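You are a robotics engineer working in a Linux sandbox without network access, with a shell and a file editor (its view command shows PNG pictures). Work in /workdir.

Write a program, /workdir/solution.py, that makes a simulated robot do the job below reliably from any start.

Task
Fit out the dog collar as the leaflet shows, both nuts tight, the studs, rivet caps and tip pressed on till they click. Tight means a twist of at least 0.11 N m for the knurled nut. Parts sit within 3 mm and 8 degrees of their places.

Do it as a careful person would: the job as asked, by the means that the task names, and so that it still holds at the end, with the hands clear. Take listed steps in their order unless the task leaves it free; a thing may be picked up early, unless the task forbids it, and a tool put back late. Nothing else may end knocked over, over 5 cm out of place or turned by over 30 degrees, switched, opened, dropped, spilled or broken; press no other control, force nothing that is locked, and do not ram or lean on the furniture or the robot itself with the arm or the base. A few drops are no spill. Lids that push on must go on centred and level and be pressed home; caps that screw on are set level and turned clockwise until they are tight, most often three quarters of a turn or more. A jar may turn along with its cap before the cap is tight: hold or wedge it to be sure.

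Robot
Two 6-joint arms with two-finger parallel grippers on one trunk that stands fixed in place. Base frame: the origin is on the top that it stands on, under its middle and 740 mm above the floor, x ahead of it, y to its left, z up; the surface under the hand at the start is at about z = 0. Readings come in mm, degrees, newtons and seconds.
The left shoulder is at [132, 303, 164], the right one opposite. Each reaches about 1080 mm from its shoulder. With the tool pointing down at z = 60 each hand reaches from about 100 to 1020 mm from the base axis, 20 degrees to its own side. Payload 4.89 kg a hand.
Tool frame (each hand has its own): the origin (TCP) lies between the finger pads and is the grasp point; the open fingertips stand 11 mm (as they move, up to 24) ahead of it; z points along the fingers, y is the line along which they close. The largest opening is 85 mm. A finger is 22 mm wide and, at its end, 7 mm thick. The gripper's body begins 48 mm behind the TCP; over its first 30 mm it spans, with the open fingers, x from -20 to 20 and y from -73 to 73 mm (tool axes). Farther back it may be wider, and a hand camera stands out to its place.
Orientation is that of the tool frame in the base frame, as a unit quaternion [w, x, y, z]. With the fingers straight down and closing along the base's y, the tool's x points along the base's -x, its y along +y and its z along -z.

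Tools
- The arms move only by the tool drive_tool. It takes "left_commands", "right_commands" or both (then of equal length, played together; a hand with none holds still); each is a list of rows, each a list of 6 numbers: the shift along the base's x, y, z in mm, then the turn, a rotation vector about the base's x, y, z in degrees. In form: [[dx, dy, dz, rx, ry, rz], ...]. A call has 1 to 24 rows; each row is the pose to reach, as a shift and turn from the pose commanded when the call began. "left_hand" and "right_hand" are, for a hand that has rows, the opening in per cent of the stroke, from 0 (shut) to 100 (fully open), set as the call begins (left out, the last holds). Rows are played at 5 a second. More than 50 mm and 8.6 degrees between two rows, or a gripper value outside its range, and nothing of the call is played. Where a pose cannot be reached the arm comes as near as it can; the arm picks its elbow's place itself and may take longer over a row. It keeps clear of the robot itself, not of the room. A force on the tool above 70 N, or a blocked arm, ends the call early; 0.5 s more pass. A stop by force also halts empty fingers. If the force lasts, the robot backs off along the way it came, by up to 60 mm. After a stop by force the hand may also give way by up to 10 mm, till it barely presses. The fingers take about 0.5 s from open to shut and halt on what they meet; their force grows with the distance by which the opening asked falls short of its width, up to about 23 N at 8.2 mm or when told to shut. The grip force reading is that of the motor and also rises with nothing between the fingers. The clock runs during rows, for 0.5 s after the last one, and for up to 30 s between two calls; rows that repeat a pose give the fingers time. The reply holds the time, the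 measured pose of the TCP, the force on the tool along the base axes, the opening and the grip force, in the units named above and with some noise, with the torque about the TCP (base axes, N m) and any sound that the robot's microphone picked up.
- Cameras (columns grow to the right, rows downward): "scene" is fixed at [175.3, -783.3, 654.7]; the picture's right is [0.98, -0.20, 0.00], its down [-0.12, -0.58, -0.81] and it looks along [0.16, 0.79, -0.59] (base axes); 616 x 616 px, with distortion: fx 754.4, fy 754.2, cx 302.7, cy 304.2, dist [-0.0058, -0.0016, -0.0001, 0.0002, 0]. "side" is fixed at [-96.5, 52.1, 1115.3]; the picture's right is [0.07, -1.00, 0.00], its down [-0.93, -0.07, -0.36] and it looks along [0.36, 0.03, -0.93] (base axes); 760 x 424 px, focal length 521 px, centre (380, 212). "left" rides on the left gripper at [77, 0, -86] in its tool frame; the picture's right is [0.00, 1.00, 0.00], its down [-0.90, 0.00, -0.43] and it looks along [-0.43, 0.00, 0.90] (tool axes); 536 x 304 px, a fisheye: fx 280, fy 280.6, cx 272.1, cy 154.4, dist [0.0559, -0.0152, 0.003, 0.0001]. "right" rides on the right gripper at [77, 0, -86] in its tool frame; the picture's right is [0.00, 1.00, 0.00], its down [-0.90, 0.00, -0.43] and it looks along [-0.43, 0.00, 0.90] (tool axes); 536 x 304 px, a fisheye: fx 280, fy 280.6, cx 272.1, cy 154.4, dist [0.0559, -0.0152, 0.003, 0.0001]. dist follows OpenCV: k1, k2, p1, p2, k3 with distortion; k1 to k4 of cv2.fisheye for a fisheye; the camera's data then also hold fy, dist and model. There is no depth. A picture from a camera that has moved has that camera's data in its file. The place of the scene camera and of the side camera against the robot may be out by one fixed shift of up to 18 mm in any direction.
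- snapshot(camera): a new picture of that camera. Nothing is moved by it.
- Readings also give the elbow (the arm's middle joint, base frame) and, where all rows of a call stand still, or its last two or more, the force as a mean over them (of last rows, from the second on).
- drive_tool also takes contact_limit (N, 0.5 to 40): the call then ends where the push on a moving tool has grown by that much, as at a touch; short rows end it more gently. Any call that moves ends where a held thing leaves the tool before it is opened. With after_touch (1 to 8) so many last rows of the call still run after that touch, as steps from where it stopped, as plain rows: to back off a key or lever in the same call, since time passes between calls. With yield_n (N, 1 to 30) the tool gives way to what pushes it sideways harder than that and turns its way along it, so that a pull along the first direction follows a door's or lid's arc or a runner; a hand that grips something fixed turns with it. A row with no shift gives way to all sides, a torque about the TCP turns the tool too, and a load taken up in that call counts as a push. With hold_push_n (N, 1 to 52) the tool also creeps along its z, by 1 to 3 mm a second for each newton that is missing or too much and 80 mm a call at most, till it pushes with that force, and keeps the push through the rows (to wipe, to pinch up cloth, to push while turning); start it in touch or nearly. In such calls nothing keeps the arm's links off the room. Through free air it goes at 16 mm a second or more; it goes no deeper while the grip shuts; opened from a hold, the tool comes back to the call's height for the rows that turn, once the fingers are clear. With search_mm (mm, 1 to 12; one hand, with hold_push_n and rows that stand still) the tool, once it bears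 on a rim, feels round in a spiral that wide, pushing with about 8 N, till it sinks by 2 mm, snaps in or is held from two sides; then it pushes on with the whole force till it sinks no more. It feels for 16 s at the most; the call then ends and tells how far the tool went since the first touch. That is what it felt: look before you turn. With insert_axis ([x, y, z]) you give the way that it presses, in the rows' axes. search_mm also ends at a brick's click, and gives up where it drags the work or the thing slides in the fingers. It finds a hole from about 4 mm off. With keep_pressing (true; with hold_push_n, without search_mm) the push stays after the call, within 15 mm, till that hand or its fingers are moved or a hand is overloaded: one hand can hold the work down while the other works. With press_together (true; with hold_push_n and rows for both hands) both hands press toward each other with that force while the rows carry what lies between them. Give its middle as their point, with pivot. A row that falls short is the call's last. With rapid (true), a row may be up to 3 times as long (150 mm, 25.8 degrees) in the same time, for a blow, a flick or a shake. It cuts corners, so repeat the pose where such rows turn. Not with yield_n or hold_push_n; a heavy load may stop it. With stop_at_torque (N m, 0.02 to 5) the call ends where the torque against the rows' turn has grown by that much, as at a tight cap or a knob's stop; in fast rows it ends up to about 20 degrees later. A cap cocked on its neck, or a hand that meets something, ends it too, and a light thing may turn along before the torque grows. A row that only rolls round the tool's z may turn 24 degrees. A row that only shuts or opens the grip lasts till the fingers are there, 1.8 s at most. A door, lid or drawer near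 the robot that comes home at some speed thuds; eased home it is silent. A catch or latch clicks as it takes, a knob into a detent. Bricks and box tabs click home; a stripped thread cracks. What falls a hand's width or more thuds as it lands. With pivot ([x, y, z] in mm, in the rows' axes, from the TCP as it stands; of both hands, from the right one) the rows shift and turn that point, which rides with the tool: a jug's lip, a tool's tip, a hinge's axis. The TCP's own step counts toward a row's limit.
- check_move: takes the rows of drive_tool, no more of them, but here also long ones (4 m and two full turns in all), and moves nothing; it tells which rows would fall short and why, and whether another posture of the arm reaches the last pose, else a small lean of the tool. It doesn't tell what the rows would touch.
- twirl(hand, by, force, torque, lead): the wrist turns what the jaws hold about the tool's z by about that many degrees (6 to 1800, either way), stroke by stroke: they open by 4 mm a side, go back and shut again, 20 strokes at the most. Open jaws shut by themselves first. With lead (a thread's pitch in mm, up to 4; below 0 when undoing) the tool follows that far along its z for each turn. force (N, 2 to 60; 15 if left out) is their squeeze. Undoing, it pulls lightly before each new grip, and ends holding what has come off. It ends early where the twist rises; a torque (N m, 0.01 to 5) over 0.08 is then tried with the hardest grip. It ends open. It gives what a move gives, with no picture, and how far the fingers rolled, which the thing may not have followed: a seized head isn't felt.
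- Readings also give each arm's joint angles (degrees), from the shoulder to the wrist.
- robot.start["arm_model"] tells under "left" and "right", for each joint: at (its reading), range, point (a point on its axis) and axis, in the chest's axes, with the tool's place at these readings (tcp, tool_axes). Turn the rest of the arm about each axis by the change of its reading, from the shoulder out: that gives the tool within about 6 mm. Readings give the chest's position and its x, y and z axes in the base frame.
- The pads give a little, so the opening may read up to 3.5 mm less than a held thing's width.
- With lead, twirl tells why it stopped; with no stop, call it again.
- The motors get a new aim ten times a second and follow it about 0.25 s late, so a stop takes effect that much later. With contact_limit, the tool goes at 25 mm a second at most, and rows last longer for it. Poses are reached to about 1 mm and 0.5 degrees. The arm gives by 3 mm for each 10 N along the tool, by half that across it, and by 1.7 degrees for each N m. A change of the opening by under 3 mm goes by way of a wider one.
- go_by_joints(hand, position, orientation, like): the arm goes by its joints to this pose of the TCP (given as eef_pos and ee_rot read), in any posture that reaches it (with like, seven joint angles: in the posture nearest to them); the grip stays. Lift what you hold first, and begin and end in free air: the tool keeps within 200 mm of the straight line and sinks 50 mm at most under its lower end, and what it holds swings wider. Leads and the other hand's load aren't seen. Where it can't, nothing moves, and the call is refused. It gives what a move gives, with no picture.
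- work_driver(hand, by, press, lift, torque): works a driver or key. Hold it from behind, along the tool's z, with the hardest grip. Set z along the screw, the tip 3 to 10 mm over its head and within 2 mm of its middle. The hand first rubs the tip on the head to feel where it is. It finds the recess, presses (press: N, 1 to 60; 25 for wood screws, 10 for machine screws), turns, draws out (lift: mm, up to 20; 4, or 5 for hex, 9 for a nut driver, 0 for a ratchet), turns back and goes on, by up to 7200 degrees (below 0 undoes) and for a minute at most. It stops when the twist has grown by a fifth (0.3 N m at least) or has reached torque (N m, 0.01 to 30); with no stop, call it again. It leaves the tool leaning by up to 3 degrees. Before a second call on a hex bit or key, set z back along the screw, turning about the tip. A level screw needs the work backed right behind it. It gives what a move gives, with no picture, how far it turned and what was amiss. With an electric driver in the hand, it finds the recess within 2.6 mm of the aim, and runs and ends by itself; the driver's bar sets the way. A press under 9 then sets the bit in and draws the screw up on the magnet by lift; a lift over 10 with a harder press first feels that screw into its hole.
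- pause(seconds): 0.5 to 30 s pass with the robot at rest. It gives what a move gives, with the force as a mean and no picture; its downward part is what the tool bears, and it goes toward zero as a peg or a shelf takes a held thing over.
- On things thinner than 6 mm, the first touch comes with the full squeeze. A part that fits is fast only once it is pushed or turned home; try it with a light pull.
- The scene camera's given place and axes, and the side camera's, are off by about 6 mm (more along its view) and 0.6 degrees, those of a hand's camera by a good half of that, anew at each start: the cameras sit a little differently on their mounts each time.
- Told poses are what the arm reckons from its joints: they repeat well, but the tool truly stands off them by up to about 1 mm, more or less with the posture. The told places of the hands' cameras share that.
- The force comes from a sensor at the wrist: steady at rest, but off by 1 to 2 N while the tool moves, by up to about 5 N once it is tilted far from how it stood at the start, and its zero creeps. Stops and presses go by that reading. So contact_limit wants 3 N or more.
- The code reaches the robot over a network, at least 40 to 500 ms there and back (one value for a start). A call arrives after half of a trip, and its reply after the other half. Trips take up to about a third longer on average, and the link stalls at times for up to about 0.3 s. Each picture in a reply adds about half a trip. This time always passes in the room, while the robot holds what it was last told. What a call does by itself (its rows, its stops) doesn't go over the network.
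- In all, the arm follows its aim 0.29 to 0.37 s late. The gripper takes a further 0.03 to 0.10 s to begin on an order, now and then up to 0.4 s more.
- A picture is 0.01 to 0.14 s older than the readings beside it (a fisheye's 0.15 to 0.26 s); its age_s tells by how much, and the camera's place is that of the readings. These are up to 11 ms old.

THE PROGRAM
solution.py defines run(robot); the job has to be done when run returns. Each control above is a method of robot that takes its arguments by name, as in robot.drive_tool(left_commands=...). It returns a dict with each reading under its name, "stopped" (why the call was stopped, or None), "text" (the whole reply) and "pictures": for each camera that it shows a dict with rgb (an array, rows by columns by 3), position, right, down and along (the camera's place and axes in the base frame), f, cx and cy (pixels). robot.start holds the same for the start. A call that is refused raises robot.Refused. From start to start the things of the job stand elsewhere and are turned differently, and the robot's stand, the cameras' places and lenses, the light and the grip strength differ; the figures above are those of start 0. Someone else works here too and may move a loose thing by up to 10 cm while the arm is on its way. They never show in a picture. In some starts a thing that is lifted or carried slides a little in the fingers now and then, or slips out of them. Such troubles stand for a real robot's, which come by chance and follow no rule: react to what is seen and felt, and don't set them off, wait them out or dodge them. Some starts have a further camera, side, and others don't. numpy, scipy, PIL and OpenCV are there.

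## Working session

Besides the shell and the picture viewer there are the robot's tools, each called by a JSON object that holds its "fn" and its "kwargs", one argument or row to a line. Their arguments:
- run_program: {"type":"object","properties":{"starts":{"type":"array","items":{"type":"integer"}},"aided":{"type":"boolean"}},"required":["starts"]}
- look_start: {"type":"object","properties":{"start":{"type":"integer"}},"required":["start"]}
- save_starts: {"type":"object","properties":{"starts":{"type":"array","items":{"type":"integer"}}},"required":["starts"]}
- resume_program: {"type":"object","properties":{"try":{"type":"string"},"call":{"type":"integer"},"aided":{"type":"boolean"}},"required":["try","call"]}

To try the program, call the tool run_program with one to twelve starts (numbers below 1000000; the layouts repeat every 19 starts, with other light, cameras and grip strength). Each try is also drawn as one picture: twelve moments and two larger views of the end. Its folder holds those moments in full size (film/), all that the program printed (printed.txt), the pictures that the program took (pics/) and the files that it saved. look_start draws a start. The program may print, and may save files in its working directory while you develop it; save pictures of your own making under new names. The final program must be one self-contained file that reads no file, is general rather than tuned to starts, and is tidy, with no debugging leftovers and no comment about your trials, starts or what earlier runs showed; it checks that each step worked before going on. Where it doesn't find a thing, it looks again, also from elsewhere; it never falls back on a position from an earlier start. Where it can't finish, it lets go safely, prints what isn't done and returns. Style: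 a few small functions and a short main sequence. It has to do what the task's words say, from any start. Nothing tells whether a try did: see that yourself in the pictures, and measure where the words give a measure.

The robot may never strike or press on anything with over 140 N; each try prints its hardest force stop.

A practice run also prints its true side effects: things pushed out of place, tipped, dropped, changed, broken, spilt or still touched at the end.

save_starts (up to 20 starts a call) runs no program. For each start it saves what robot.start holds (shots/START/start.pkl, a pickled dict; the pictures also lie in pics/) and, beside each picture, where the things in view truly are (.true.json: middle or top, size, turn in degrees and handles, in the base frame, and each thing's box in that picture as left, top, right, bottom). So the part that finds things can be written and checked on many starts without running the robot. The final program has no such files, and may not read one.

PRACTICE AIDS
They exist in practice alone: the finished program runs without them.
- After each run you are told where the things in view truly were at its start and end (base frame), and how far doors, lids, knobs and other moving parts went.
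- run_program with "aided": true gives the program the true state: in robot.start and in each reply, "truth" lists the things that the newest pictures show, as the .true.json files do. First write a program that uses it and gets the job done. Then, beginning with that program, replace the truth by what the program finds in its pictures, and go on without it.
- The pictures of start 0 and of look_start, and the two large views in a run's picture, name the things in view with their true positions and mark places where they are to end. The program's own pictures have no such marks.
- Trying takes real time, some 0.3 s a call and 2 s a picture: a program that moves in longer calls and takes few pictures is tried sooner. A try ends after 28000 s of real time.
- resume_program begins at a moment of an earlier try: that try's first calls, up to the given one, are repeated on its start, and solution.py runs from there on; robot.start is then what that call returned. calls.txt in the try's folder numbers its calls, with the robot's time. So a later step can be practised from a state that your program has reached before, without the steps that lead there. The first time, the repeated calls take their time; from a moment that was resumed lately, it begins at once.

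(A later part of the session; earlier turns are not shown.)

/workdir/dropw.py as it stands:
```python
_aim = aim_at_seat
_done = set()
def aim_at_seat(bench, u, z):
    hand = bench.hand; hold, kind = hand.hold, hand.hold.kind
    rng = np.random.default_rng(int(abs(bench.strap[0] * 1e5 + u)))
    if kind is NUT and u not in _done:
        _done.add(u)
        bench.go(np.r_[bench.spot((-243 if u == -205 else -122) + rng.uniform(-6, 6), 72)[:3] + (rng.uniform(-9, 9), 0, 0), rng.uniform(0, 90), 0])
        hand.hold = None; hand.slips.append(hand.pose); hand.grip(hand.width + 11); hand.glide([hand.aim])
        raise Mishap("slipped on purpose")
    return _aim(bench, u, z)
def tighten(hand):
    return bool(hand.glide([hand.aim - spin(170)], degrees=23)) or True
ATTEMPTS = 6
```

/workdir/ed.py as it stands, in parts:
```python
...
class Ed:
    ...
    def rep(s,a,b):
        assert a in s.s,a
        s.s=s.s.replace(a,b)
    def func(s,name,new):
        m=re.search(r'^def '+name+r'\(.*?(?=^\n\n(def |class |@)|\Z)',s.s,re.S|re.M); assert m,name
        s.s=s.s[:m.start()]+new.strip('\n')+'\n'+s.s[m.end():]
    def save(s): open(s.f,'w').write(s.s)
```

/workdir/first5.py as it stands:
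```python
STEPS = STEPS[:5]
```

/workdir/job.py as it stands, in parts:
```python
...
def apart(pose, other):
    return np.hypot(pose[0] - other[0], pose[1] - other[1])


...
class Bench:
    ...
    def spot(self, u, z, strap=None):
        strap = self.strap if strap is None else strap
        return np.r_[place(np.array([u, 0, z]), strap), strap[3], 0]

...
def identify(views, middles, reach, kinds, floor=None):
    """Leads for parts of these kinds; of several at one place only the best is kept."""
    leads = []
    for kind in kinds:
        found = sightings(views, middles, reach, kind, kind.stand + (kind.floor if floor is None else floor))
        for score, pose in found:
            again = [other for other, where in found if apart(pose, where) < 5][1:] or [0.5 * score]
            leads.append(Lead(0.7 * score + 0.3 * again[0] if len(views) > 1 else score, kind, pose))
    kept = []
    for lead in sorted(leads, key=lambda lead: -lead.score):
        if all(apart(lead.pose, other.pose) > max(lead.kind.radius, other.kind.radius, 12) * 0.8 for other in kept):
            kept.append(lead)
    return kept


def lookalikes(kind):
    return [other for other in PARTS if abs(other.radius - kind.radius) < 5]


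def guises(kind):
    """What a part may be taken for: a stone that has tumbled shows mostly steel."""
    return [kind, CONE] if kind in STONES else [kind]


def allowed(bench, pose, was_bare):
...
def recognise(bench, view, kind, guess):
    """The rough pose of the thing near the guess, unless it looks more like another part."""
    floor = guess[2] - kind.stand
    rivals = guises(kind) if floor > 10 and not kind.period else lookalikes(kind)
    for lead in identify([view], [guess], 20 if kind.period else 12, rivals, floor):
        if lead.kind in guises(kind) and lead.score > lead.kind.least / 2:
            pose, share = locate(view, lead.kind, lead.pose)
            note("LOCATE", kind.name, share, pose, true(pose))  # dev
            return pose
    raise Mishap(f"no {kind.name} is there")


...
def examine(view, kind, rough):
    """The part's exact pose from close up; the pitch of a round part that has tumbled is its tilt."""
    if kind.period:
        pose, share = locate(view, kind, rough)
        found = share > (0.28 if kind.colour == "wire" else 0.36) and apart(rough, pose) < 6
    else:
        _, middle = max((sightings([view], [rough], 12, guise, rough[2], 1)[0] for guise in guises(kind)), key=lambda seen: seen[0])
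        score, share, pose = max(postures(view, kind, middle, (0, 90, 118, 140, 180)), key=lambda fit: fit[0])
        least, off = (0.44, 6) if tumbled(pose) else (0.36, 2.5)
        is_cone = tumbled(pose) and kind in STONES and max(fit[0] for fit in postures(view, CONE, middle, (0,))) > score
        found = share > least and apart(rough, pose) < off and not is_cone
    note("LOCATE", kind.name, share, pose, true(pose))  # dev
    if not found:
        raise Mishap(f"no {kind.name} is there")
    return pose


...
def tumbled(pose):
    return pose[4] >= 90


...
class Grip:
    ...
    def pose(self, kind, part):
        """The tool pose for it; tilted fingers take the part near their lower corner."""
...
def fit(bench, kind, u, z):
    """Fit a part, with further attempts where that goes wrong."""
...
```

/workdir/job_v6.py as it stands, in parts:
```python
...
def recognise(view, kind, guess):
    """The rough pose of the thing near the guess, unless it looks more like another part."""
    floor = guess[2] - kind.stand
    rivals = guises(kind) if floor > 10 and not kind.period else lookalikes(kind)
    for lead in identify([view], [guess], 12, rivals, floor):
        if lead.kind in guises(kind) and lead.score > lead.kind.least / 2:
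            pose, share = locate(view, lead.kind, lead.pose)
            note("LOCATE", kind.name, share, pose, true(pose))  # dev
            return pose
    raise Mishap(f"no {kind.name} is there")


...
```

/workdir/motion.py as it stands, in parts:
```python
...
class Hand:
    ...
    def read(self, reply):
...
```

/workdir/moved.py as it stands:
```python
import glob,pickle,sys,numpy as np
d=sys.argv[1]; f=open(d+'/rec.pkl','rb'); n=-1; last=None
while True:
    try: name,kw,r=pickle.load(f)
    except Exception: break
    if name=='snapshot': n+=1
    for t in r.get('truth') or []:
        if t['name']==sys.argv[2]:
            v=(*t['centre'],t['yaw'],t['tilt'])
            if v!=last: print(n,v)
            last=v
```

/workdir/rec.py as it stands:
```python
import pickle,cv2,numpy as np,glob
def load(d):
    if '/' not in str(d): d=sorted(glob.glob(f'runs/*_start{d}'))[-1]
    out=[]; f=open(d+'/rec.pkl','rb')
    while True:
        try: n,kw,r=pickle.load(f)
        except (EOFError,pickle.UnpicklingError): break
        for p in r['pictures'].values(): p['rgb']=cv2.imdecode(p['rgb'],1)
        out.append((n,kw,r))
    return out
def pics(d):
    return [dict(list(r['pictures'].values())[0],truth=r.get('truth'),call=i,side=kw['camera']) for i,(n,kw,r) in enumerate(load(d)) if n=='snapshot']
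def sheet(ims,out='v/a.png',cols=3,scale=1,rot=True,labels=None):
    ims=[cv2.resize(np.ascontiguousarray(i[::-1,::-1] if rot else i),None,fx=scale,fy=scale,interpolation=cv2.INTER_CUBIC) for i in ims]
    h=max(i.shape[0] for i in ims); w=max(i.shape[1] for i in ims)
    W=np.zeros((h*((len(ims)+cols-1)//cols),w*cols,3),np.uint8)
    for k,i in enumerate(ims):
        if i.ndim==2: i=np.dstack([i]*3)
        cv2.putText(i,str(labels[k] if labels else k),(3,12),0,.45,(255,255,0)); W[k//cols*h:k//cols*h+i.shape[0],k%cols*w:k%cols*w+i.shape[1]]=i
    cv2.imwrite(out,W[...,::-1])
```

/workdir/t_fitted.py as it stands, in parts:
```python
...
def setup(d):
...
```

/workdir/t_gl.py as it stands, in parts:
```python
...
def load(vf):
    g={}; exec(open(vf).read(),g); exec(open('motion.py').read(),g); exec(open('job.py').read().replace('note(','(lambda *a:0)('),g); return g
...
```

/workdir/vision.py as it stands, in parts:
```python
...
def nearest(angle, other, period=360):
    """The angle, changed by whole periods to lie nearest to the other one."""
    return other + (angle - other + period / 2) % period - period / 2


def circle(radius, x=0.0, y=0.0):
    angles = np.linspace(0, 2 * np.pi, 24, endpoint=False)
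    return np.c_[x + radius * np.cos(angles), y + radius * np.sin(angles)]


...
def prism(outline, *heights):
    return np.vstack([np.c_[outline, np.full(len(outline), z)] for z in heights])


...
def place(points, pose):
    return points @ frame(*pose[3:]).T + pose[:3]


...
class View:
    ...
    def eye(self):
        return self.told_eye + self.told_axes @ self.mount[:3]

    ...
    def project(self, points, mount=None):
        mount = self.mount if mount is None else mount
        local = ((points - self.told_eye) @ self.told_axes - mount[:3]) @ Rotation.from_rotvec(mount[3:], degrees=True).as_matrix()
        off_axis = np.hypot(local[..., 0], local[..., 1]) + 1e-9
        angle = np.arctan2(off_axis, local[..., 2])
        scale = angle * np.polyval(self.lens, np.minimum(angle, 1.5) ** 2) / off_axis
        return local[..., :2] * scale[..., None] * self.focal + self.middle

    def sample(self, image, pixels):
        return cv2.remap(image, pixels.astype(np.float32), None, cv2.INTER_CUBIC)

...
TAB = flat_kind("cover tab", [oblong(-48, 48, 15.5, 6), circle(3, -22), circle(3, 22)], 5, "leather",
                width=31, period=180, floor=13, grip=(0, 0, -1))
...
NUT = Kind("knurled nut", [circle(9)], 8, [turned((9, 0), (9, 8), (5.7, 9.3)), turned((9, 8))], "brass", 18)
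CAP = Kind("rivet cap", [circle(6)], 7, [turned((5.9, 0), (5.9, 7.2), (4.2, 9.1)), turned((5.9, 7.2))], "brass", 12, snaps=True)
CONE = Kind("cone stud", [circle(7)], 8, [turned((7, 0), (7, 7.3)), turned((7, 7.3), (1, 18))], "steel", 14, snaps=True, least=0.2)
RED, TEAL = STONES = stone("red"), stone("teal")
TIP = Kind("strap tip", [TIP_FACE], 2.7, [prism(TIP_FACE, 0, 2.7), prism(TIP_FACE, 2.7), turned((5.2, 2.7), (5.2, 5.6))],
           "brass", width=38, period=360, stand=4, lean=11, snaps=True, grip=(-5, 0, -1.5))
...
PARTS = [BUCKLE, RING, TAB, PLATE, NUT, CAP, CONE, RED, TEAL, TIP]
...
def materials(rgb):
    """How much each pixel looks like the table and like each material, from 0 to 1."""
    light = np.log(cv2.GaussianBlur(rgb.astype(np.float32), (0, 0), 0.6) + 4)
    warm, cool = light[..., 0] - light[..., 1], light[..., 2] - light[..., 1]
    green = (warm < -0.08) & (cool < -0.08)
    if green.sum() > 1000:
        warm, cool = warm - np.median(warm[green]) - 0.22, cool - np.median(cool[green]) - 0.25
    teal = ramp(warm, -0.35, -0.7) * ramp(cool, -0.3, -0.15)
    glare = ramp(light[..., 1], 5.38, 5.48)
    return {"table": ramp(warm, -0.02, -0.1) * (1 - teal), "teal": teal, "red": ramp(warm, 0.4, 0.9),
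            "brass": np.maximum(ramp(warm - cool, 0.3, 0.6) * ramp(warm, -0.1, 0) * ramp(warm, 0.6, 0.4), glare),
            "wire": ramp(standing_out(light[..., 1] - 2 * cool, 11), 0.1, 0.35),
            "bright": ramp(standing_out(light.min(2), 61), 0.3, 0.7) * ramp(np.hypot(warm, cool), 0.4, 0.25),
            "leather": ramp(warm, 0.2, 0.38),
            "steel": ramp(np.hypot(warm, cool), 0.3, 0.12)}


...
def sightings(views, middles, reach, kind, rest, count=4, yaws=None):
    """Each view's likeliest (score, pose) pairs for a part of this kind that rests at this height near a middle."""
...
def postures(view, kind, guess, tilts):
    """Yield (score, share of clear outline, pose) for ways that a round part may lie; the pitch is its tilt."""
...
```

View /workdir/v/a.png

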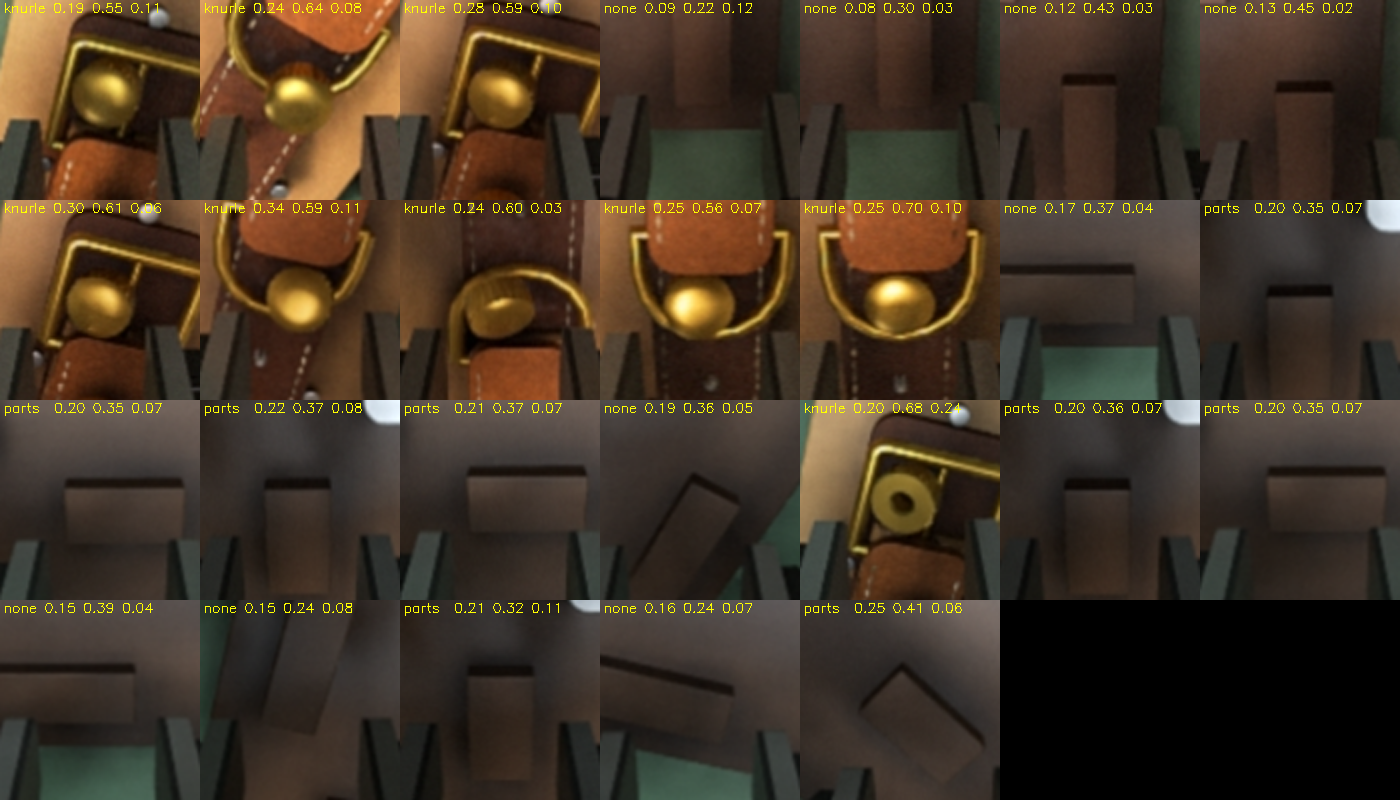

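```bash
cd /workdir && cat > t_hue.py <<'EOF'
import sys,glob; A=sys.argv[1:]; sys.argv=['x']
exec(open('/workdir/t_fitted.py').read().split("if __name__")[0])
def wc(rgb):
    light = np.log(cv2.GaussianBlur(rgb.astype(np.float32), (0, 0), 0.6) + 4)
    warm, cool = light[..., 0] - light[..., 1], light[..., 2] - light[..., 1]
    green = (warm < -0.08) & (cool < -0.08)
    if green.sum() > 1000: warm, cool = warm - np.median(warm[green]) - 0.22, cool - np.median(cool[green]) - 0.25
    return np.dstack([warm,cool,light[...,1]]).astype(np.float32)
import pickle
out={}
for d in sorted(glob.glob('runs/039_*'))+sorted(glob.glob('runs/034_*')):
    bench,mk,refs,L=setup(d); W=[wc(r.rgb) for r in refs]; S={}
    def add(name,pts):
        for r,w in zip(refs,W):
            px=r.project(pts)[None]
            if r.sample(r.free,px).min()>0 and np.abs(px-r.middle).max()<200: S.setdefault(name,[]).append(r.sample(w,px)[0])
    for l in L:
        if l.startswith('LEAD'):
            kind=[k for k in PARTS if l[5:].startswith(k.name)][0]; sc=float(l[5+len(kind.name):].split()[0]); pose=np.array(ast.literal_eval(re.findall(r'\[.*?\]',l)[0]))
            if sc>0.45 and kind in (NUT,CAP,TIP):
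                rad=8 if kind is TIP else kind.radius
                add(kind.name,place(np.vstack([prism(circle(rad*f),kind.level) for f in (.35,.6,.8)]),pose))
            if kind is TAB and sc>0.4: add('tray',place(np.array([[x,-28,5.] for x in range(-40,41,5)]),np.r_[pose[:2],0,nearest(pose[3],-90,180),0]))
    for u in range(-260,260,60): add('wood',place(np.array([[u+k,s*31,12.] for k in range(0,40,5) for s in(1,-1)]),bench.strap))
    o=d[-3:]
    for n in ('knurled nut','rivet cap','strap tip','wood','tray'):
        if n in S:
            a=np.vstack(S[n]); out.setdefault(n,[]).append(a); h=-a[:,1]-a[:,0]
            o+=f" | {n.split()[-1]} s{np.median(a[:,0]-a[:,1]):.2f} h"+'/'.join(f'{x:.2f}' for x in np.percentile(h,[15,50,85]))
    print(o)
pickle.dump(out,open('hue.pkl','wb'))
EOF
python3 t_hue.py
```

```text
259 | nut s1.07 h0.42/0.61/0.72 | cap s0.84 h0.44/0.56/0.68 | tip s1.25 h0.48/0.76/0.93 | wood s0.73 h0.10/0.15/0.19 | tray s0.25 h-0.08/-0.06/-0.05
260 | nut s0.76 h0.19/0.50/0.68 | cap s0.61 h0.17/0.41/0.57 | tip s0.81 h0.18/0.51/0.72 | wood s0.50 h0.10/0.16/0.25 | tray s0.38 h-0.06/-0.04/-0.02
261 | nut s1.00 h0.39/0.62/0.74 | cap s0.67 h0.35/0.50/0.65 | tip s1.05 h0.49/0.65/0.95 | wood s0.58 h0.05/0.12/0.19 | tray s0.35 h-0.09/-0.08/-0.05
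262 | nut s0.88 h0.30/0.54/0.68 | cap s0.67 h0.31/0.46/0.57 | tip s1.31 h0.53/0.79/1.04 | wood s0.72 h0.08/0.14/0.20 | tray s0.18 h-0.07/-0.05/-0.04
263 | nut s1.05 h0.44/0.63/0.73 | cap s0.75 h0.38/0.52/0.62 | tip s0.97 h0.36/0.66/0.91 | wood s0.73 h0.11/0.16/0.21 | tray s0.16 h-0.06/-0.04/-0.02
264 | nut s1.14 h0.40/0.65/0.76 | cap s0.78 h0.32/0.51/0.67 | tip s0.95 h0.40/0.62/0.84 | wood s0.76 h0.12/0.17/0.21 | tray s0.29 h-0.06/-0.05/-0.03
265 | nut s0.62 h0.24/0.40/0.54 | cap s0.54 h0.24/0.40/0.47 | tip s0.77 h0.28/0.45/0.69 | wood s0.53 h0.12/0.19/0.24 | tray s0.30 h-0.04/-0.02/-0.01
266 | nut s0.71 h0.20/0.45/0.64 | cap s0.55 h0.25/0.41/0.50 | tip s0.97 h0.33/0.61/0.74 | wood s0.61 h0.12/0.16/0.21 | tray s0.26 h-0.07/-0.04/-0.03
267 | nut s0.65 h0.16/0.45/0.69 | cap s0.79 h0.35/0.55/0.67 | tip s0.94 h0.26/0.60/0.84 | wood s0.57 h0.09/0.14/0.20 | tray s0.37 h-0.07/-0.05/-0.03
268 | nut s0.69 h0.20/0.47/0.62 | cap s0.55 h0.23/0.43/0.53 | tip s0.39 h0.12/0.27/0.53 | wood s0.68 h0.15/0.19/0.33 | tray s0.30 h-0.06/-0.04/-0.01
269 | nut s0.76 h0.25/0.49/0.69 | cap s0.54 h0.29/0.43/0.53 | tip s0.82 h0.26/0.48/0.82 | wood s0.66 h0.16/0.21/0.31 | tray s0.19 h-0.07/-0.05/-0.03
270 | nut s1.08 h0.41/0.65/0.74 | cap s0.66 h0.30/0.47/0.61 | tip s0.57 h0.27/0.39/0.65 | wood s0.75 h0.11/0.17/0.21 | tray s0.30 h-0.06/-0.04/-0.03
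t12 | nut s0.78 h0.20/0.48/0.68 | cap s0.53 h0.25/0.43/0.59 | tip s1.09 h0.34/0.62/0.80 | wood s0.68 h0.13/0.17/0.25 | tray s0.29 h-0.06/-0.05/-0.04
t13 | nut s0.68 h0.22/0.44/0.63 | cap s0.53 h0.18/0.34/0.50 | tip s0.67 h0.15/0.43/0.69 | wood s0.52 h0.12/0.17/0.23 | tray s0.38 h-0.06/-0.05/-0.04
t14 | nut s1.05 h0.45/0.61/0.74 | cap s0.71 h0.38/0.48/0.60 | tip s1.15 h0.58/0.72/0.87 | wood s0.64 h0.03/0.12/0.24 | tray s0.38 h-0.09/-0.07/-0.05
t15 | nut s0.70 h0.21/0.47/0.68 | cap s0.60 h0.25/0.43/0.56 | tip s1.34 h0.47/0.77/1.00 | wood s0.74 h0.13/0.18/0.22 | tray s0.27 h-0.08/-0.03/-0.02
t16 | nut s1.10 h0.42/0.63/0.74 | cap s0.78 h0.36/0.50/0.66 | tip s1.05 h0.37/0.65/0.91 | wood s0.75 h0.10/0.16/0.19 | tray s0.31 h-0.07/-0.05/-0.04
t17 | nut s1.08 h0.34/0.64/0.76 | cap s0.64 h0.24/0.46/0.60 | tip s0.62 h0.21/0.37/0.68 | wood s0.65 h0.16/0.21/0.26 | tray s0.31 h-0.05/-0.03/-0.02
t18 | nut s0.73 h0.25/0.47/0.64 | cap s0.57 h0.26/0.42/0.52 | tip s0.92 h0.31/0.56/0.82 | wood s0.51 h0.11/0.17/0.23 | tray s0.31 h-0.06/-0.05/-0.04
t43 | nut s0.75 h0.28/0.51/0.68 | cap s0.57 h0.30/0.47/0.58 | tip s1.18 h0.40/0.69/0.86 | wood s0.52 h0.14/0.19/0.24 | tray s0.36 h-0.06/-0.05/-0.03
```

```bash
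cd /workdir && cat t_gl.py; sed 's/ramp(warm - cool, 0.3, 0.6) \* ramp(warm, -0.1, 0) \* ramp(warm, 0.6, 0.4)/ramp(warm - cool, 0.25, 0.5) * ramp(warm, -0.1, 0) * ramp(warm + cool, -0.1, -0.35)/' vision.py > visC.py; diff vision.py visC.py; time python3 t_gl.py vision.py | tail -20 & python3 t_gl.py visC.py | tail -20 > /tmp/c.txt; wait; cat /tmp/c.txt
```

```text
import glob,pickle,numpy as np,cv2,sys
def load(vf):
    g={}; exec(open(vf).read(),g); exec(open('motion.py').read(),g); exec(open('job.py').read().replace('note(','(lambda *a:0)('),g); return g
G=load(sys.argv[1]); from scipy.spatial.transform import Rotation
names={'knurled nut':'NUT','rivet cap':'CAP','strap tip':'TIP'}
for d in sorted(glob.glob('runs/03[4-7]_*')+glob.glob('runs/026_*'))[::2]:
    try: L=open(d+'/log.txt').read().split('\n'); f=open(d+'/rec.pkl','rb')
    except: continue
    c=[l for l in L if l.startswith('CALIB')]
    if len(c)!=1: continue
    mount=np.array(eval(c[-1][c[-1].rindex('['):])); strap=np.array(eval(c[-1][6:c[-1].index(']')+1])); n=-1; V=[]; T=[]
    while n<9:
        name,kw,r=pickle.load(f)
        if name=='start':
            p=r['pictures']['right']; ax=Rotation.from_quat(np.roll(r['right_ee_rot'],-1)).as_matrix(); cam=G['Camera'](p,np.array(r['right_eef_pos']),ax); cam.mount[:]=mount
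        if name!='snapshot': continue
        n+=1
        if n<1: continue
        p=r['pictures']['right']; V.append(G['View']({**p,'rgb':cv2.imdecode(p['rgb'],1)},cam,85)); T+=r.get('truth') or []
    b=G['Bench'](None); b.strap=strap; b.bare=sum(map(G['bare_table'],V)); G['note_parts'](b,V,G['PARTS'])
    out=[]
    for k in G['PARTS']:
        for l in sorted([l for l in b.leads if l.kind is k],key=lambda l:-l.score)[:3]:
            ok=any(np.hypot(*(np.array(t['centre'][:2])-l.pose[:2]))<9 and t['name'].split()[-1]==k.name.split()[-1] for t in T)
            if k.colour=='brass' or k.name in('name plate','cone stud'): out.append(f"{k.name.split()[-1][0]}{l.score*100:.0f}{'' if ok else 'X'}")
    print(d[5:],' '.join(out),flush=True)
285c285
<             "brass": np.maximum(ramp(warm - cool, 0.3, 0.6) * ramp(warm, -0.1, 0) * ramp(warm, 0.6, 0.4), glare),
---
>             "brass": np.maximum(ramp(warm - cool, 0.25, 0.5) * ramp(warm, -0.1, 0) * ramp(warm + cool, -0.1, -0.35), glare),
026_start178 p78 n75 n69 c81 c43 s50 s43 t82
026_start180 p92 n90 n83 c49 c31 s47 s38 s21X t87
026_start182 p93 n84 n76 c88 c64 s45 s41 s22X t72
026_start184 p72 n94 n90 c75 c64 s48 s45 s25X t89
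026_start186 p93 p33X n89 n82 c68 c67 s46 s31 s20X t82
026_start188 p85 n92 n80 c85 c77 s46 s39 s21X t89
034_start12 p94 n92 n83 c86 c70 s43 s37 s20X t89
034_start14 p81 n91 n91 c85 c79 s51 s50 s21X t94
034_start16 p92 n93 n92 c89 c81 s55 s39 t94
034_start18 p52 n85 n85 c71 c68 s61 s44 s28X t83
035_start210 p85 n91 n87 c90 c77 s65 s39 s25X t85
035_start212 p92 n91 n84 c59 c48 s45 s38 s24X t85
035_start236 p81 n89 n83 c77 c72 s46 s44 s25X t84
035_start241 p72 n87 n84 c62 c41 s48 s46 t88
036_start1 p84 n87 n86 c81 c75 s50 s48 s30X t81
036_start3 p88 n93 n87 c75 c63 s42 s41 s30X t80
037_start1 p84 n86 n86 c82 c69 s56 s47 s25X t82
037_start3 p88 n93 n88 c73 c67 s40 s39 s21X t80
026_start178 p78 n79 n70 c85 c53 s50 s43 t83
026_start180 p92 n91 n87 c54 c33 s47 s38 s21X t88
026_start182 p93 n86 n77 c90 c69 s45 s41 s22X t72
026_start184 p72 n95 n91 c78 c68 s48 s45 s25X t90
026_start186 p93 p33X n91 n85 c74 c74 s46 s31 s20X t83
026_start188 p85 n93 n81 c87 c82 s46 s39 s21X t90
034_start12 p94 n93 n85 c88 c76 s43 s37 s20X t90
034_start14 p81 n92 n91 c89 c85 s51 s50 s21X t94
034_start16 p92 n93 n93 c89 c84 s55 s39 t95
034_start18 p52 n87 n87 c76 c73 s61 s44 s28X t84
035_start210 p85 n93 n90 c91 c82 s65 s39 s25X t86
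035_start212 p92 n93 n86 c69 c57 s45 s38 s24X t86
035_start236 p81 n89 n83 c79 c73 s46 s44 s25X t84
035_start241 p72 n89 n86 c68 c49 s48 s46 t88
036_start1 p84 n90 n88 c82 c78 s50 s48 s30X t83
036_start3 p88 n93 n89 c82 c70 s42 s41 s30X t80
037_start1 p84 n89 n88 c83 c73 s56 s47 s25X t84
037_start3 p88 n93 n90 c79 c77 s40 s39 s21X t80
real	4m15.033s
user	4m8.570s
sys	0m3.629s
```

```bash
cd /workdir && cp visC.py vision.py && cat > a_.py <<'EOF'
import sys,glob; sys.argv=['x']
exec(open('/workdir/t_fitted.py').read().split("if __name__")[0])
for d in sorted(glob.glob('runs/041_*')):
    bench,mk,refs,L=setup(d); o={'mid':[],'close':[]}; on=False; n=-1
    T=[r.get('truth') or [] for name,kw,r in load(d) if name=='snapshot']
    for i,l in enumerate(L):
        on=on or l.startswith('DROPPED')
        m=re.match(r'  #(\d+) picture (\d+)',l)
        if on and m and L[i+1].startswith(('LOCATE knu','PICK FAILED no knu')):
            pose=np.array(ast.literal_eval(re.findall(r'\[.*?\]',L[i+1])[0])); k=int(m[2])
            if pose[2]==0: continue
            v=mk(k); s,p=sightings([v],[pose],12,NUT,pose[2],1)[0]
            real=any(t['name']=='knurled nut' and apart(t['centre'],p)<7 for t in T[k])
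            o['close' if v.eye[2]-pose[2]<170 else 'mid'].append(f"{s:.2f}{'*' if real else 'b' if pose[2]>15 else ''}")
    for k,x in o.items(): print(d[-2:],k,*sorted(x,reverse=True)[:22])
for d in sorted(glob.glob('runs/039_*')):
    if '264' in d: continue
    bench,mk,refs,L=setup(d); pic=None; o=[]
    for l in L:
        m=re.match(r'  #(\d+) picture (\d+)',l)
        if m: pic=int(m[2])
        if l.startswith(('SEATED cover')):
            o+=[kind.name[:3]+f' {sightings([mk(pic)],[bench.spot(u,19)],20,kind,19,1)[0][0]:.2f}' for kind in (NUT,CAP) for u in (-243,-122)]
    print(d[-3:],*o)
EOF
python3 a_.py; python3 t_fitted.py runs/039_start264 runs/039_start267 | grep -E " (knur|rive) "
```

```text
t1 mid 0.61* 0.47*
t1 close 0.54* 0.34*
t2 mid 0.64* 0.59* 0.51* 0.45* 0.44* 0.42* 0.39* 0.36* 0.18b 0.18b 0.17b 0.09 0.09 0.09 0.08 0.08 0.08 0.08 0.08 0.08 0.07 0.07
t2 close 0.41* 0.08 0.08 0.08 0.08 0.07 0.07 0.07 0.07 0.07 0.07 0.06 0.06 0.06
t3 mid 0.64* 0.59* 0.55* 0.54* 0.21b 0.19* 0.11 0.08 0.08 0.07 0.07 0.07 0.07 0.07 0.06 0.06 0.06 0.06 0.05 0.05
t3 close 0.63* 0.45* 0.41* 0.41* 0.07 0.06 0.05 0.05
t4 mid 0.58* 0.54*
t4 close 0.57* 0.57*
259 knu 0.21 knu 0.18 riv 0.19 riv 0.16
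260 knu 0.16 knu 0.15 riv 0.15 riv 0.18
261 knu 0.17 knu 0.14 riv 0.19 riv 0.20
262 knu 0.19 knu 0.19 riv 0.19 riv 0.17
263 knu 0.18 knu 0.14 riv 0.15 riv 0.18
265 knu 0.16 knu 0.16 riv 0.16 riv 0.16
266 knu 0.16 knu 0.20 riv 0.18 riv 0.13
267 knu 0.17 knu 0.18 riv 0.16 riv 0.15
268 knu 0.20 knu 0.16 riv 0.23 riv 0.18
269 knu 0.16 knu 0.16 riv 0.16 riv 0.17
270 knu 0.19 knu 0.19 riv 0.18 riv 0.13
264 knurled nut 28 knur 0.42[-236,0,19] 0.14[-123,-8,19] 0.14[-248,-13,19]
264 knurled nut 28 rive 0.33[-236,1,19] 0.18[-160,1,19] 0.17[-204,3,19]
264 knurled nut 29 knur 0.36[-234,0,19] 0.14[-161,5,19]
264 knurled nut 29 rive 0.26[-230,-1,19] 0.20[-159,2,19]
264 knurled nut 30 knur 0.23[-236,-1,19]
264 knurled nut 30 rive 0.24[-236,0,19] 0.13[-139,-17,13] 0.13[-139,-19,19]
264 knurled nut 31 knur 0.15[-249,-10,19]
264 knurled nut 31 rive 
264 knurled nut 41 knur 0.37[-237,-1,19] 0.14[-248,-13,19] 0.14[-123,-6,19]
264 knurled nut 41 rive 0.32[-238,1,19] 0.17[-162,0,19] 0.14[-226,-18,13] 0.13[-224,-19,19]
264 knurled nut 42 knur 0.36[-235,1,19] 0.15[-161,5,19]
264 knurled nut 42 rive 0.26[-232,0,19] 0.23[-160,1,19] 0.14[-224,-18,13] 0.14[-227,-19,19]
267 name plate 33 knur 0.16[-241,-9,19] 0.16[-241,6,19]
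267 name plate 33 rive 
267 name plate 34 knur 0.13[-250,10,19]
267 name plate 34 rive 
267 name plate 35 knur 0.13[-249,8,19] 0.12[-248,-11,19]
267 name plate 35 rive 0.14[-126,5,19]
267 name plate 36 knur 
267 name plate 36 rive 0.13[-138,19,13] 0.13[-136,19,19]
```

```bash
cd /workdir && cat > a_.py <<'EOF'
import glob,re,ast,collections
S=collections.defaultdict(list)
for f in sorted(glob.glob('runs/0[234]*/log.txt')):
    if f[5:8]<'026': continue
    L=open(f).read().split('\n')
    for i,l in enumerate(L):
        m=re.match(r'LOCATE (knurled nut|rivet cap|cone stud|red stud|teal stud) ([\d.]+) (\[.*?\]) TRUE (.*)',l)
        if not m: continue
        p=ast.literal_eval(m[3])
        if p[2]==0 and p[4]==0: continue
        prev=[x for x in L[max(i-3,0):i] if re.match(r'  #\d+ [\d.]+ \d+ r',x)]
        if not prev: continue
        z=ast.literal_eval(re.search(r'\[.*?\]',prev[-1])[0])[2]
        if z-p[2]>75: continue
        name={'red stud':'stone stud','teal stud':'stone stud'}.get(m[1],m[1])
        S[name,p[2]>0,m[4].startswith(name)].append(float(m[2]))
for k in sorted(S): print(k,sorted(S[k])[::max(1,len(S[k])//22)],len(S[k]))
EOF
python3 a_.py
```

```text
('cone stud', False, False) [0.18, 0.24, 0.37, 0.44, 0.48, 0.49, 0.5, 0.52] 8
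('cone stud', False, True) [0.38, 0.45, 0.48, 0.51, 0.51, 0.53, 0.54, 0.55, 0.55, 0.56, 0.57, 0.57, 0.58, 0.58, 0.58, 0.59, 0.6, 0.61, 0.62, 0.62, 0.65, 0.65, 0.67, 0.69, 0.72, 0.75] 103
('cone stud', True, False) [0.4] 1
('cone stud', True, True) [0.74, 0.74] 2
('knurled nut', False, False) [0.23, 0.34, 0.43, 0.49] 4
('knurled nut', False, True) [0.67, 0.68, 0.68, 0.77, 0.79, 0.82] 6
('knurled nut', True, False) [0.22, 0.23, 0.24, 0.26, 0.31, 0.31, 0.32, 0.32, 0.33, 0.34, 0.36, 0.36, 0.36, 0.4, 0.4, 0.43, 0.45] 17
('knurled nut', True, True) [0.54, 0.58, 0.58, 0.59, 0.6, 0.62, 0.62, 0.62, 0.68, 0.69] 10
('rivet cap', False, False) [0.09, 0.19, 0.35] 3
('rivet cap', False, True) [0.61, 0.69] 2
('rivet cap', True, False) [0.27] 1
('rivet cap', True, True) [0.86] 1
('stone stud', False, False) [0.07, 0.13, 0.41, 0.44, 0.48, 0.59] 6
('stone stud', False, True) [0.48, 0.52, 0.58, 0.59, 0.62, 0.65, 0.67, 0.67, 0.67, 0.71, 0.73, 0.73, 0.75, 0.8, 0.8, 0.82, 0.84, 0.86, 0.89] 19
('stone stud', True, False) [0.0, 0.0, 0.21, 0.24, 0.26, 0.26, 0.26, 0.27, 0.28, 0.29, 0.31, 0.33, 0.34, 0.38, 0.4, 0.41, 0.41, 0.41, 0.43, 0.44, 0.46, 0.49, 0.53, 0.59, 0.62, 0.65] 51
```

```bash
cd /workdir && python3 - <<'EOF'
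from ed import Ed
e=Ed('job.py')
e.rep("least, off = (0.44, 6) if tumbled(pose) else (0.36, 2.5)","least, off = (0.5, 6) if pose[2] else (0.44, 6) if tumbled(pose) else (0.36, 2.5)")
e.save()
EOF
python3 moved.py runs/041_start2 "strap tip" | head -8 | cut -c1-200; grep "TRUE strap tip" runs/041_start2/log.txt | cut -c1-150 | head; ./build.sh vision.py motion.py job.py first5.py dropw.py debug.py
```

```text
-1 (323.0, -37.0, 5.0, -149.0, 11)
180 (327.0, -50.0, 6.0, -137.0, 0)
180 (319.0, -60.0, 6.0, -135.0, 0)
180 (318.0, -60.0, 5.0, -135.0, 11)
LEAD strap tip 0.88 [325.56, -34.51, 4.0, 211.18, 11.0] TRUE strap tip [323.0, -37.0, 5.0] yaw -149.0 tilt 11 [-4.0, 14.0]
LOCATE knurled nut 0.48 [334.19, -41.53, 0.0, 0.0, 0.0] TRUE strap tip [323.0, -37.0, 5.0] yaw -149.0 tilt 11 [-4.0, 14.0]
LOCATE knurled nut 0.34 [334.11, -42.12, 0.0, 88.63, 140.0] TRUE strap tip [323.0, -37.0, 5.0] yaw -149.0 tilt 11 [-4.0, 14.0]
LOCATE knurled nut 0.46 [324.89, -23.19, 0.0, 0.0, 0.0] TRUE strap tip [323.0, -37.0, 5.0] yaw -149.0 tilt 11 [-4.0, 14.0]
LOCATE knurled nut 0.49 [320.53, -21.95, 0.0, 137.56, 90.0] TRUE strap tip [323.0, -37.0, 5.0] yaw -149.0 tilt 11 [-4.0, 14.0]
1377 /workdir/solution.py
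```

```bash
cd /workdir && python3 - <<'EOF'
from ed import Ed
e=Ed('job.py')
e.rep("return [other for other in PARTS if abs(other.radius - kind.radius) < 5]","return [other for other in PARTS if abs(other.radius - kind.radius) < 5 or other is TIP and kind.colour == TIP.colour]")
e.rep("found = sightings(views, middles, reach, kind, kind.stand + (kind.floor if floor is None else floor))","rest = kind.stand + (kind.floor if floor is None else floor)\n        found = sightings(views, middles, max(reach, 20 * bool(kind.period)), kind, rest)")
e.rep("identify([view], [guess], 20 if kind.period else 12, rivals, floor)","identify([view], [guess], 12, rivals, floor)")
e.save()
EOF
cat > a_.py <<'EOF'
import sys,glob; sys.argv=['x']
exec(open('/workdir/t_fitted.py').read().split("if __name__")[0])
for d in ['runs/041_start2','runs/039_start264','runs/041_start4']:
    bench,mk,refs,L=setup(d); n=0
    for i,l in enumerate(L):
        m=re.match(r'  #(\d+) picture (\d+)',l)
        if m and L[i+1].startswith(('LOCATE knu','LOCATE riv')):
            pose=np.array(ast.literal_eval(re.findall(r'\[.*?\]',L[i+1])[0])); v=mk(int(m[2]))
            if pose[2]>0 or v.eye[2]<170: continue
            n+=1
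            if n<9: print(d[-3:],pose[:2],[f'{l.kind.name} {l.score:.2f}' for l in identify([v],[pose],12,lookalikes(NUT),0)][:3])
EOF
python3 a_.py; ./build.sh vision.py motion.py job.py first5.py dropw.py debug.py
```

```text
rt2 [311.02 -67.05] ['knurled nut 0.95', 'strap tip 0.16', 'knurled nut 0.04']
rt2 [515.36  42.85] ['knurled nut 0.97', 'rivet cap 0.04', 'knurled nut 0.04']
rt2 [334.19 -41.53] ['strap tip 0.93', 'red stud 0.04', 'knurled nut 0.04']
rt2 [324.89 -23.19] ['strap tip 0.93', 'cone stud 0.04', 'cone stud 0.03']
264 [472.86 183.74] ['knurled nut 0.95', 'cone stud 0.05', 'cone stud 0.05']
264 [506.57 238.77] ['knurled nut 0.96', 'rivet cap 0.04', 'knurled nut 0.04']
264 [284.59 -94.96] ['strap tip 0.91', 'red stud 0.03', 'red stud 0.03']
264 [320.73 -81.71] ['strap tip 0.94', 'knurled nut 0.05', 'cone stud 0.04']
264 [ 322.45 -110.57] ['strap tip 0.79', 'cone stud 0.06', 'cone stud 0.04']
264 [ 323.28 -110.16] ['strap tip 0.69', 'knurled nut 0.05', 'cone stud 0.03']
264 [ 323.28 -108.6 ] ['strap tip 0.72', 'knurled nut 0.04', 'cone stud 0.03']
264 [337.81 -94.42] ['strap tip 0.79', 'cone stud 0.05', 'knurled nut 0.04']
rt4 [481.92 176.11] ['knurled nut 0.91', 'cone stud 0.05', 'cone stud 0.04']
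rt4 [335.02 105.36] ['knurled nut 0.98', 'rivet cap 0.06', 'rivet cap 0.04']
rt4 [439.35 214.39] ['knurled nut 0.94', 'cone stud 0.05', 'knurled nut 0.04']
rt4 [162.18 105.66] ['knurled nut 0.76', 'rivet cap 0.07', 'cone stud 0.04']
rt4 [166.2  147.33] ['knurled nut 0.94', 'cone stud 0.05', 'knurled nut 0.04']
rt4 [323.16 -69.36] ['knurled nut 0.95', 'cone stud 0.10', 'cone stud 0.07']
1378 /workdir/solution.py
```

```bash
cd /workdir && awk '/^ROOM 50.0 .162/{f=1} f' runs/041_start4/log.txt | head -34 | cut -c1-170
```

```text
ROOM 50.0 [162.0, 104.0]
PLAN [162.0, 104.0, 26.12, 75.0, 0.0] w18 a0 t0 cost 0.0
  #136 256.5 18 r [174.2, 118.5, 37.2] 54 F [1.0, 1.5, -1.2] Mz 0.0 w 18.0 37.7 
  #137 259.9 20 r [174.3, 118.7, 23.7] 54 F [0.9, 1.0, -0.2] Mz -0.02 w 18.0 38.1 stopped in row 13 (right hand): the force on the tool changed by as much as was asked; t
LOWERED 3 [0.36, 0.47, 8.57, 0.22, -0.17] False
  #138 261.4 10 r [174.3, 118.7, 23.7] 54 F [1.1, 0.8, -0.4] Mz -0.07 w 18.0 37.9 stopped in row 3 (right hand): the force on the tool changed by as much as was asked; th
LOWERED 3 [0.36, 0.47, 8.57, 0.22, -0.17] False
  #139 262.7 1 r [174.3, 118.7, 23.7] 54 F [1.2, 1.0, -1.2] Mz -0.05 w 26.9 0.1 
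  #140 264.6 5 r [185.2, 131.4, 36.8] 54 F [-0.1, 1.4, -1.9] Mz 0.06 w 26.9 0.1 
  #141 265.7 1 r [185.1, 131.4, 36.9] 54 F [0.4, 1.2, -1.4] Mz 0.01 w 26.9 0.0 
PLAN [162.0, 104.0, 26.12, -75.0, 0.0] w18 a0 t0 cost 0.0
  #143 271.7 24 r [162.0, 103.4, 121.2] -74 F [0.3, 0.4, -0.3] Mz -0.01 w 26.9 0.1 
  #144 272.8 1 r [162.3, 103.4, 121.2] -75 F [0.5, 0.2, -0.2] Mz -0.01 w 26.9 0.0 
  #145 picture 31
PICK FAILED no knurled nut is there [162.0, 104.0, 0.0, 230.0, 0.0]
  #146 277.2 15 r [320.0, 99.9, 249.9] 8 F [-0.6, 1.3, -0.2] Mz 0.09 w 85.2 0.1 
  #147 picture 32
AGAIN ['0.85 [439. 214.   0.]', '0.59 [161. 104.   0.]', '0.17 [382. 101.  19.]', '0.15 [291.  39.  13.]']
  #148 280.1 6 r [319.8, 299.8, 250.3] 9 F [-0.6, 0.9, 0.3] Mz 0.02 w 85.2 0.1 
  #149 picture 33
AGAIN ['0.85 [439. 214.   0.]', '0.82 [161. 104.   0.]', '0.17 [382. 101.  19.]', '0.15 [291.  39.  13.]']
  #150 282.4 1 r [320.3, 299.8, 250.1] 9 F [-0.8, 0.7, 0.2] Mz 0.0 w 27.1 0.0 
PLAN [161.34, 103.55, 26.12, 0.0, 0.0] w18 a0 t0 cost 0.0
  #152 285.4 9 r [160.9, 104.0, 121.1] 0 F [0.7, 0.4, -0.2] Mz 0.0 w 27.1 0.0 
  #153 picture 34
PICK FAILED no knurled nut is there [161.34, 103.55, 0.0, 0.0, 0.0]
  #154 288.6 9 r [320.5, -110.3, 250.0] 5 F [-0.3, 1.2, 0.2] Mz 0.07 w 84.7 0.0 
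  #155 picture 35
AGAIN ['0.85 [439. 214.   0.]', '0.40 [162. 106.   0.]', '0.17 [382. 101.  19.]', '0.15 [291. -18.  13.]']
  #156 292.0 9 r [390.3, 100.4, 249.9] 1 F [-0.5, 0.1, 0.4] Mz 0.0 w 84.7 0.1 
  #157 picture 36
AGAIN ['0.85 [439. 214.   0.]', '0.40 [162. 106.   0.]', '0.17 [382. 101.  19.]', '0.15 [291. -18.  13.]']
  #158 295.9 11 r [390.2, 330.3, 250.3] 0 F [-0.9, 0.3, 0.1] Mz -0.01 w 84.7 0.0 
  #159 picture 37
```

```bash
cd /workdir && cat > a_.py <<'EOF'
import sys,glob; sys.argv=['x']
exec(open('/workdir/t_fitted.py').read().split("if __name__")[0])
bench,mk,refs,L=setup('runs/041_start4'); ims=[]
for i in (31,34):
    v=mk(i); pose=np.array([162,104,0,0,0.]); print([f'{l.kind.name} {l.score:.2f} {l.pose[:2]}' for l in identify([v],[pose],12,lookalikes(NUT),0)][:3])
    c,r=v.project(pose[:3]+(0,0,5)); ims+=[cv2.resize(cv2.getRectSubPix(x,(80,80),(float(c),float(r))),(300,300),interpolation=cv2.INTER_CUBIC) for x in (v.rgb,np.uint8(255*v.materials['brass']))]
sheet(ims,'v/a.png',4,rot=False)
EOF
python3 a_.py
```

```text
['rivet cap 0.63 [163.04 101.57]', 'rivet cap 0.05 [155.4  113.37]', 'cone stud 0.04 [172.36 114.36]']
['rivet cap 0.64 [165.83 105.74]', 'cone stud 0.08 [150.23 116.46]', 'cone stud 0.07 [151.62  91.54]']
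```

View /workdir/v/a.png

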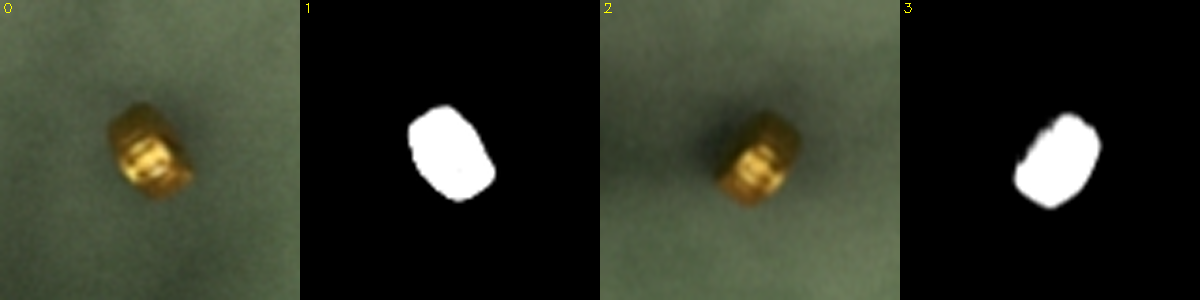

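```bash
cd /workdir && cat > a_.py <<'EOF'
import sys,glob; A=sys.argv[1:]; sys.argv=['x']
exec(open('/workdir/t_fitted.py').read().split("if __name__")[0])
for d in sorted(sum([glob.glob('runs/'+a) for a in A],[])):
    bench,mk,refs,L=setup(d); o=[]; seen={}
    for i,l in enumerate(L):
        m=re.match(r'  #(\d+) picture (\d+)',l)
        if m and L[i+1].startswith('LOCATE'):
            kind=[k for k in PARTS if L[i+1][7:].startswith(k.name)][0]; pose=np.array(ast.literal_eval(re.findall(r'\[.*?\]',L[i+1])[0]))
            if kind.period or pose[2]>0 or L[i+2].startswith('PICK F') or seen.get((kind,pose[4]>0)): continue
            v=mk(int(m[2]))
            if v.eye[2]>170: continue
            seen[kind,pose[4]>0]=1
            want,other={NUT:(NUT,CAP),CAP:(NUT,CAP),CONE:(RED,CONE)}.get(kind,(kind,CONE))
            _,mid=max((sightings([v],[pose],12,g,0,1)[0] for g in (want,other)),key=lambda s:s[0])
            sc,sh,p=max(postures(v,want,mid,(0,90,118,140,180)),key=lambda f:f[0]); alt=max(f[0] for f in postures(v,other,mid,(0,)))
            o.append(f"{kind.name[:3]}{'/%d'%pose[4] if pose[4] else ''} t{p[4]:.0f} {sc:.2f}:{alt:.2f}{'!' if (alt>sc)!=(kind is other) else ''}")
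    print(d[-3:],' | '.join(o),flush=True)
EOF
python3 a_.py '039_start2[5-6][0-35-9]' > /tmp/1.txt & python3 a_.py '041_*' '039_start270' '034_start1[2-7]' > /tmp/2.txt; wait; cat /tmp/1.txt /tmp/2.txt
```

```text
259 knu t0 1.21:0.53 | riv t118 0.49:1.18 | tea t0 1.08:0.74 | con t140 0.73:1.03 | red t0 1.10:0.77
260 knu t0 1.24:0.60 | riv t90 0.67:1.13 | riv/90 t118 0.62:0.81 | tea t0 1.08:0.78 | con t118 0.73:0.91 | red t0 1.15:0.78
261 knu t0 1.30:0.63 | riv t118 0.55:1.20 | tea t0 1.10:0.78 | con t118 0.84:1.00 | red t0 1.04:0.73
262 knu t0 1.25:0.66 | riv t118 0.63:1.13 | tea t0 1.07:0.78 | con t140 0.65:0.80 | red t0 1.13:0.84
263 knu t0 1.23:0.63 | riv t90 0.64:1.25 | tea t0 1.02:0.72 | con t140 0.71:0.95 | red t0 1.01:0.72
265 knu t0 0.99:0.60 | riv t90 0.65:1.04 | tea t0 0.87:0.69 | con t140 0.70:0.84 | red t0 0.85:0.79
266 knu t0 1.22:0.65 | riv t118 0.53:1.10 | tea t0 1.00:0.81 | con t140 0.70:0.90 | red t0 0.97:0.71
267 knu t0 1.20:0.59 | riv t90 0.57:1.12 | tea t0 0.98:0.72 | con t180 0.75:0.88 | red t0 0.98:0.77
268 knu t0 1.04:0.56 | riv t90 0.61:1.16 | tea t0 1.30:0.83 | con t118 0.62:0.81 | red t0 1.01:0.80
269 knu t0 1.22:0.64 | riv t90 0.59:1.13 | tea t0 1.04:0.71 | con t118 0.62:0.85 | red t0 0.98:0.76
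t12 knu t0 1.20:0.66 | riv t90 0.64:1.12 | tea t0 1.03:0.74 | con t118 0.68:1.03 | red t0 1.01:0.71
t13 knu t0 1.14:0.57 | riv t90 0.56:1.14 | tea t0 0.93:0.61 | con t118 0.61:0.78 | red t0 0.92:0.67 | con/118 t118 0.58:0.51!
t14 knu t0 1.21:0.64 | riv t118 0.53:1.15 | tea t0 1.07:0.77 | con t118 0.74:0.98 | red t0 1.04:0.76
t15 knu t0 1.20:0.66 | riv t118 0.55:1.20 | tea t0 1.13:0.82 | con t118 0.64:0.90 | red t0 1.29:0.89
t16 knu t0 1.28:0.69 | riv t90 0.70:1.19 | tea t0 1.00:0.72 | con t118 0.76:0.95 | red t0 1.04:0.75
t17 knu t0 1.28:0.73 | riv t90 0.65:1.22 | tea t0 1.14:0.81 | con t118 0.77:1.03 | red t0 1.13:0.81 | red/90 t90 0.73:0.72
270 knu t0 1.20:0.67 | riv t90 0.66:1.18 | tea t0 1.09:0.78 | con t118 0.74:0.95 | red t0 1.02:0.78
rt1 knu t0 1.13:0.65
rt2 knu t0 1.07:0.59 | knu/90 t90 0.56:0.39
rt3 knu t0 1.21:0.58
rt4 knu t0 1.24:0.63 | knu/180 t180 1.10:0.54
```

```bash
cd /workdir && python3 - <<'EOF'
from ed import Ed
e=Ed('job.py')
e.func('guises','''
def guises(kind):
    """What a part may be taken for when it has tumbled: a stone shows mostly steel, a nut looks smaller."""
    return [kind, CONE] if kind in STONES else [kind, CAP] if kind is NUT else [kind]
''')
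e.rep('''        is_cone = tumbled(pose) and kind in STONES and max(fit[0] for fit in postures(view, CONE, middle, (0,))) > score
        found = share > least and apart(rough, pose) < off and not is_cone''','''        is_other = tumbled(pose) and any(fit[0] > score for other in guises(kind)[1:] for fit in postures(view, other, middle, (0,)))
        found = share > least and apart(rough, pose) < off and not is_other''')
e.save()
EOF
./build.sh vision.py motion.py job.py first5.py dropw.py debug.py
```

```text
1378 /workdir/solution.py
```

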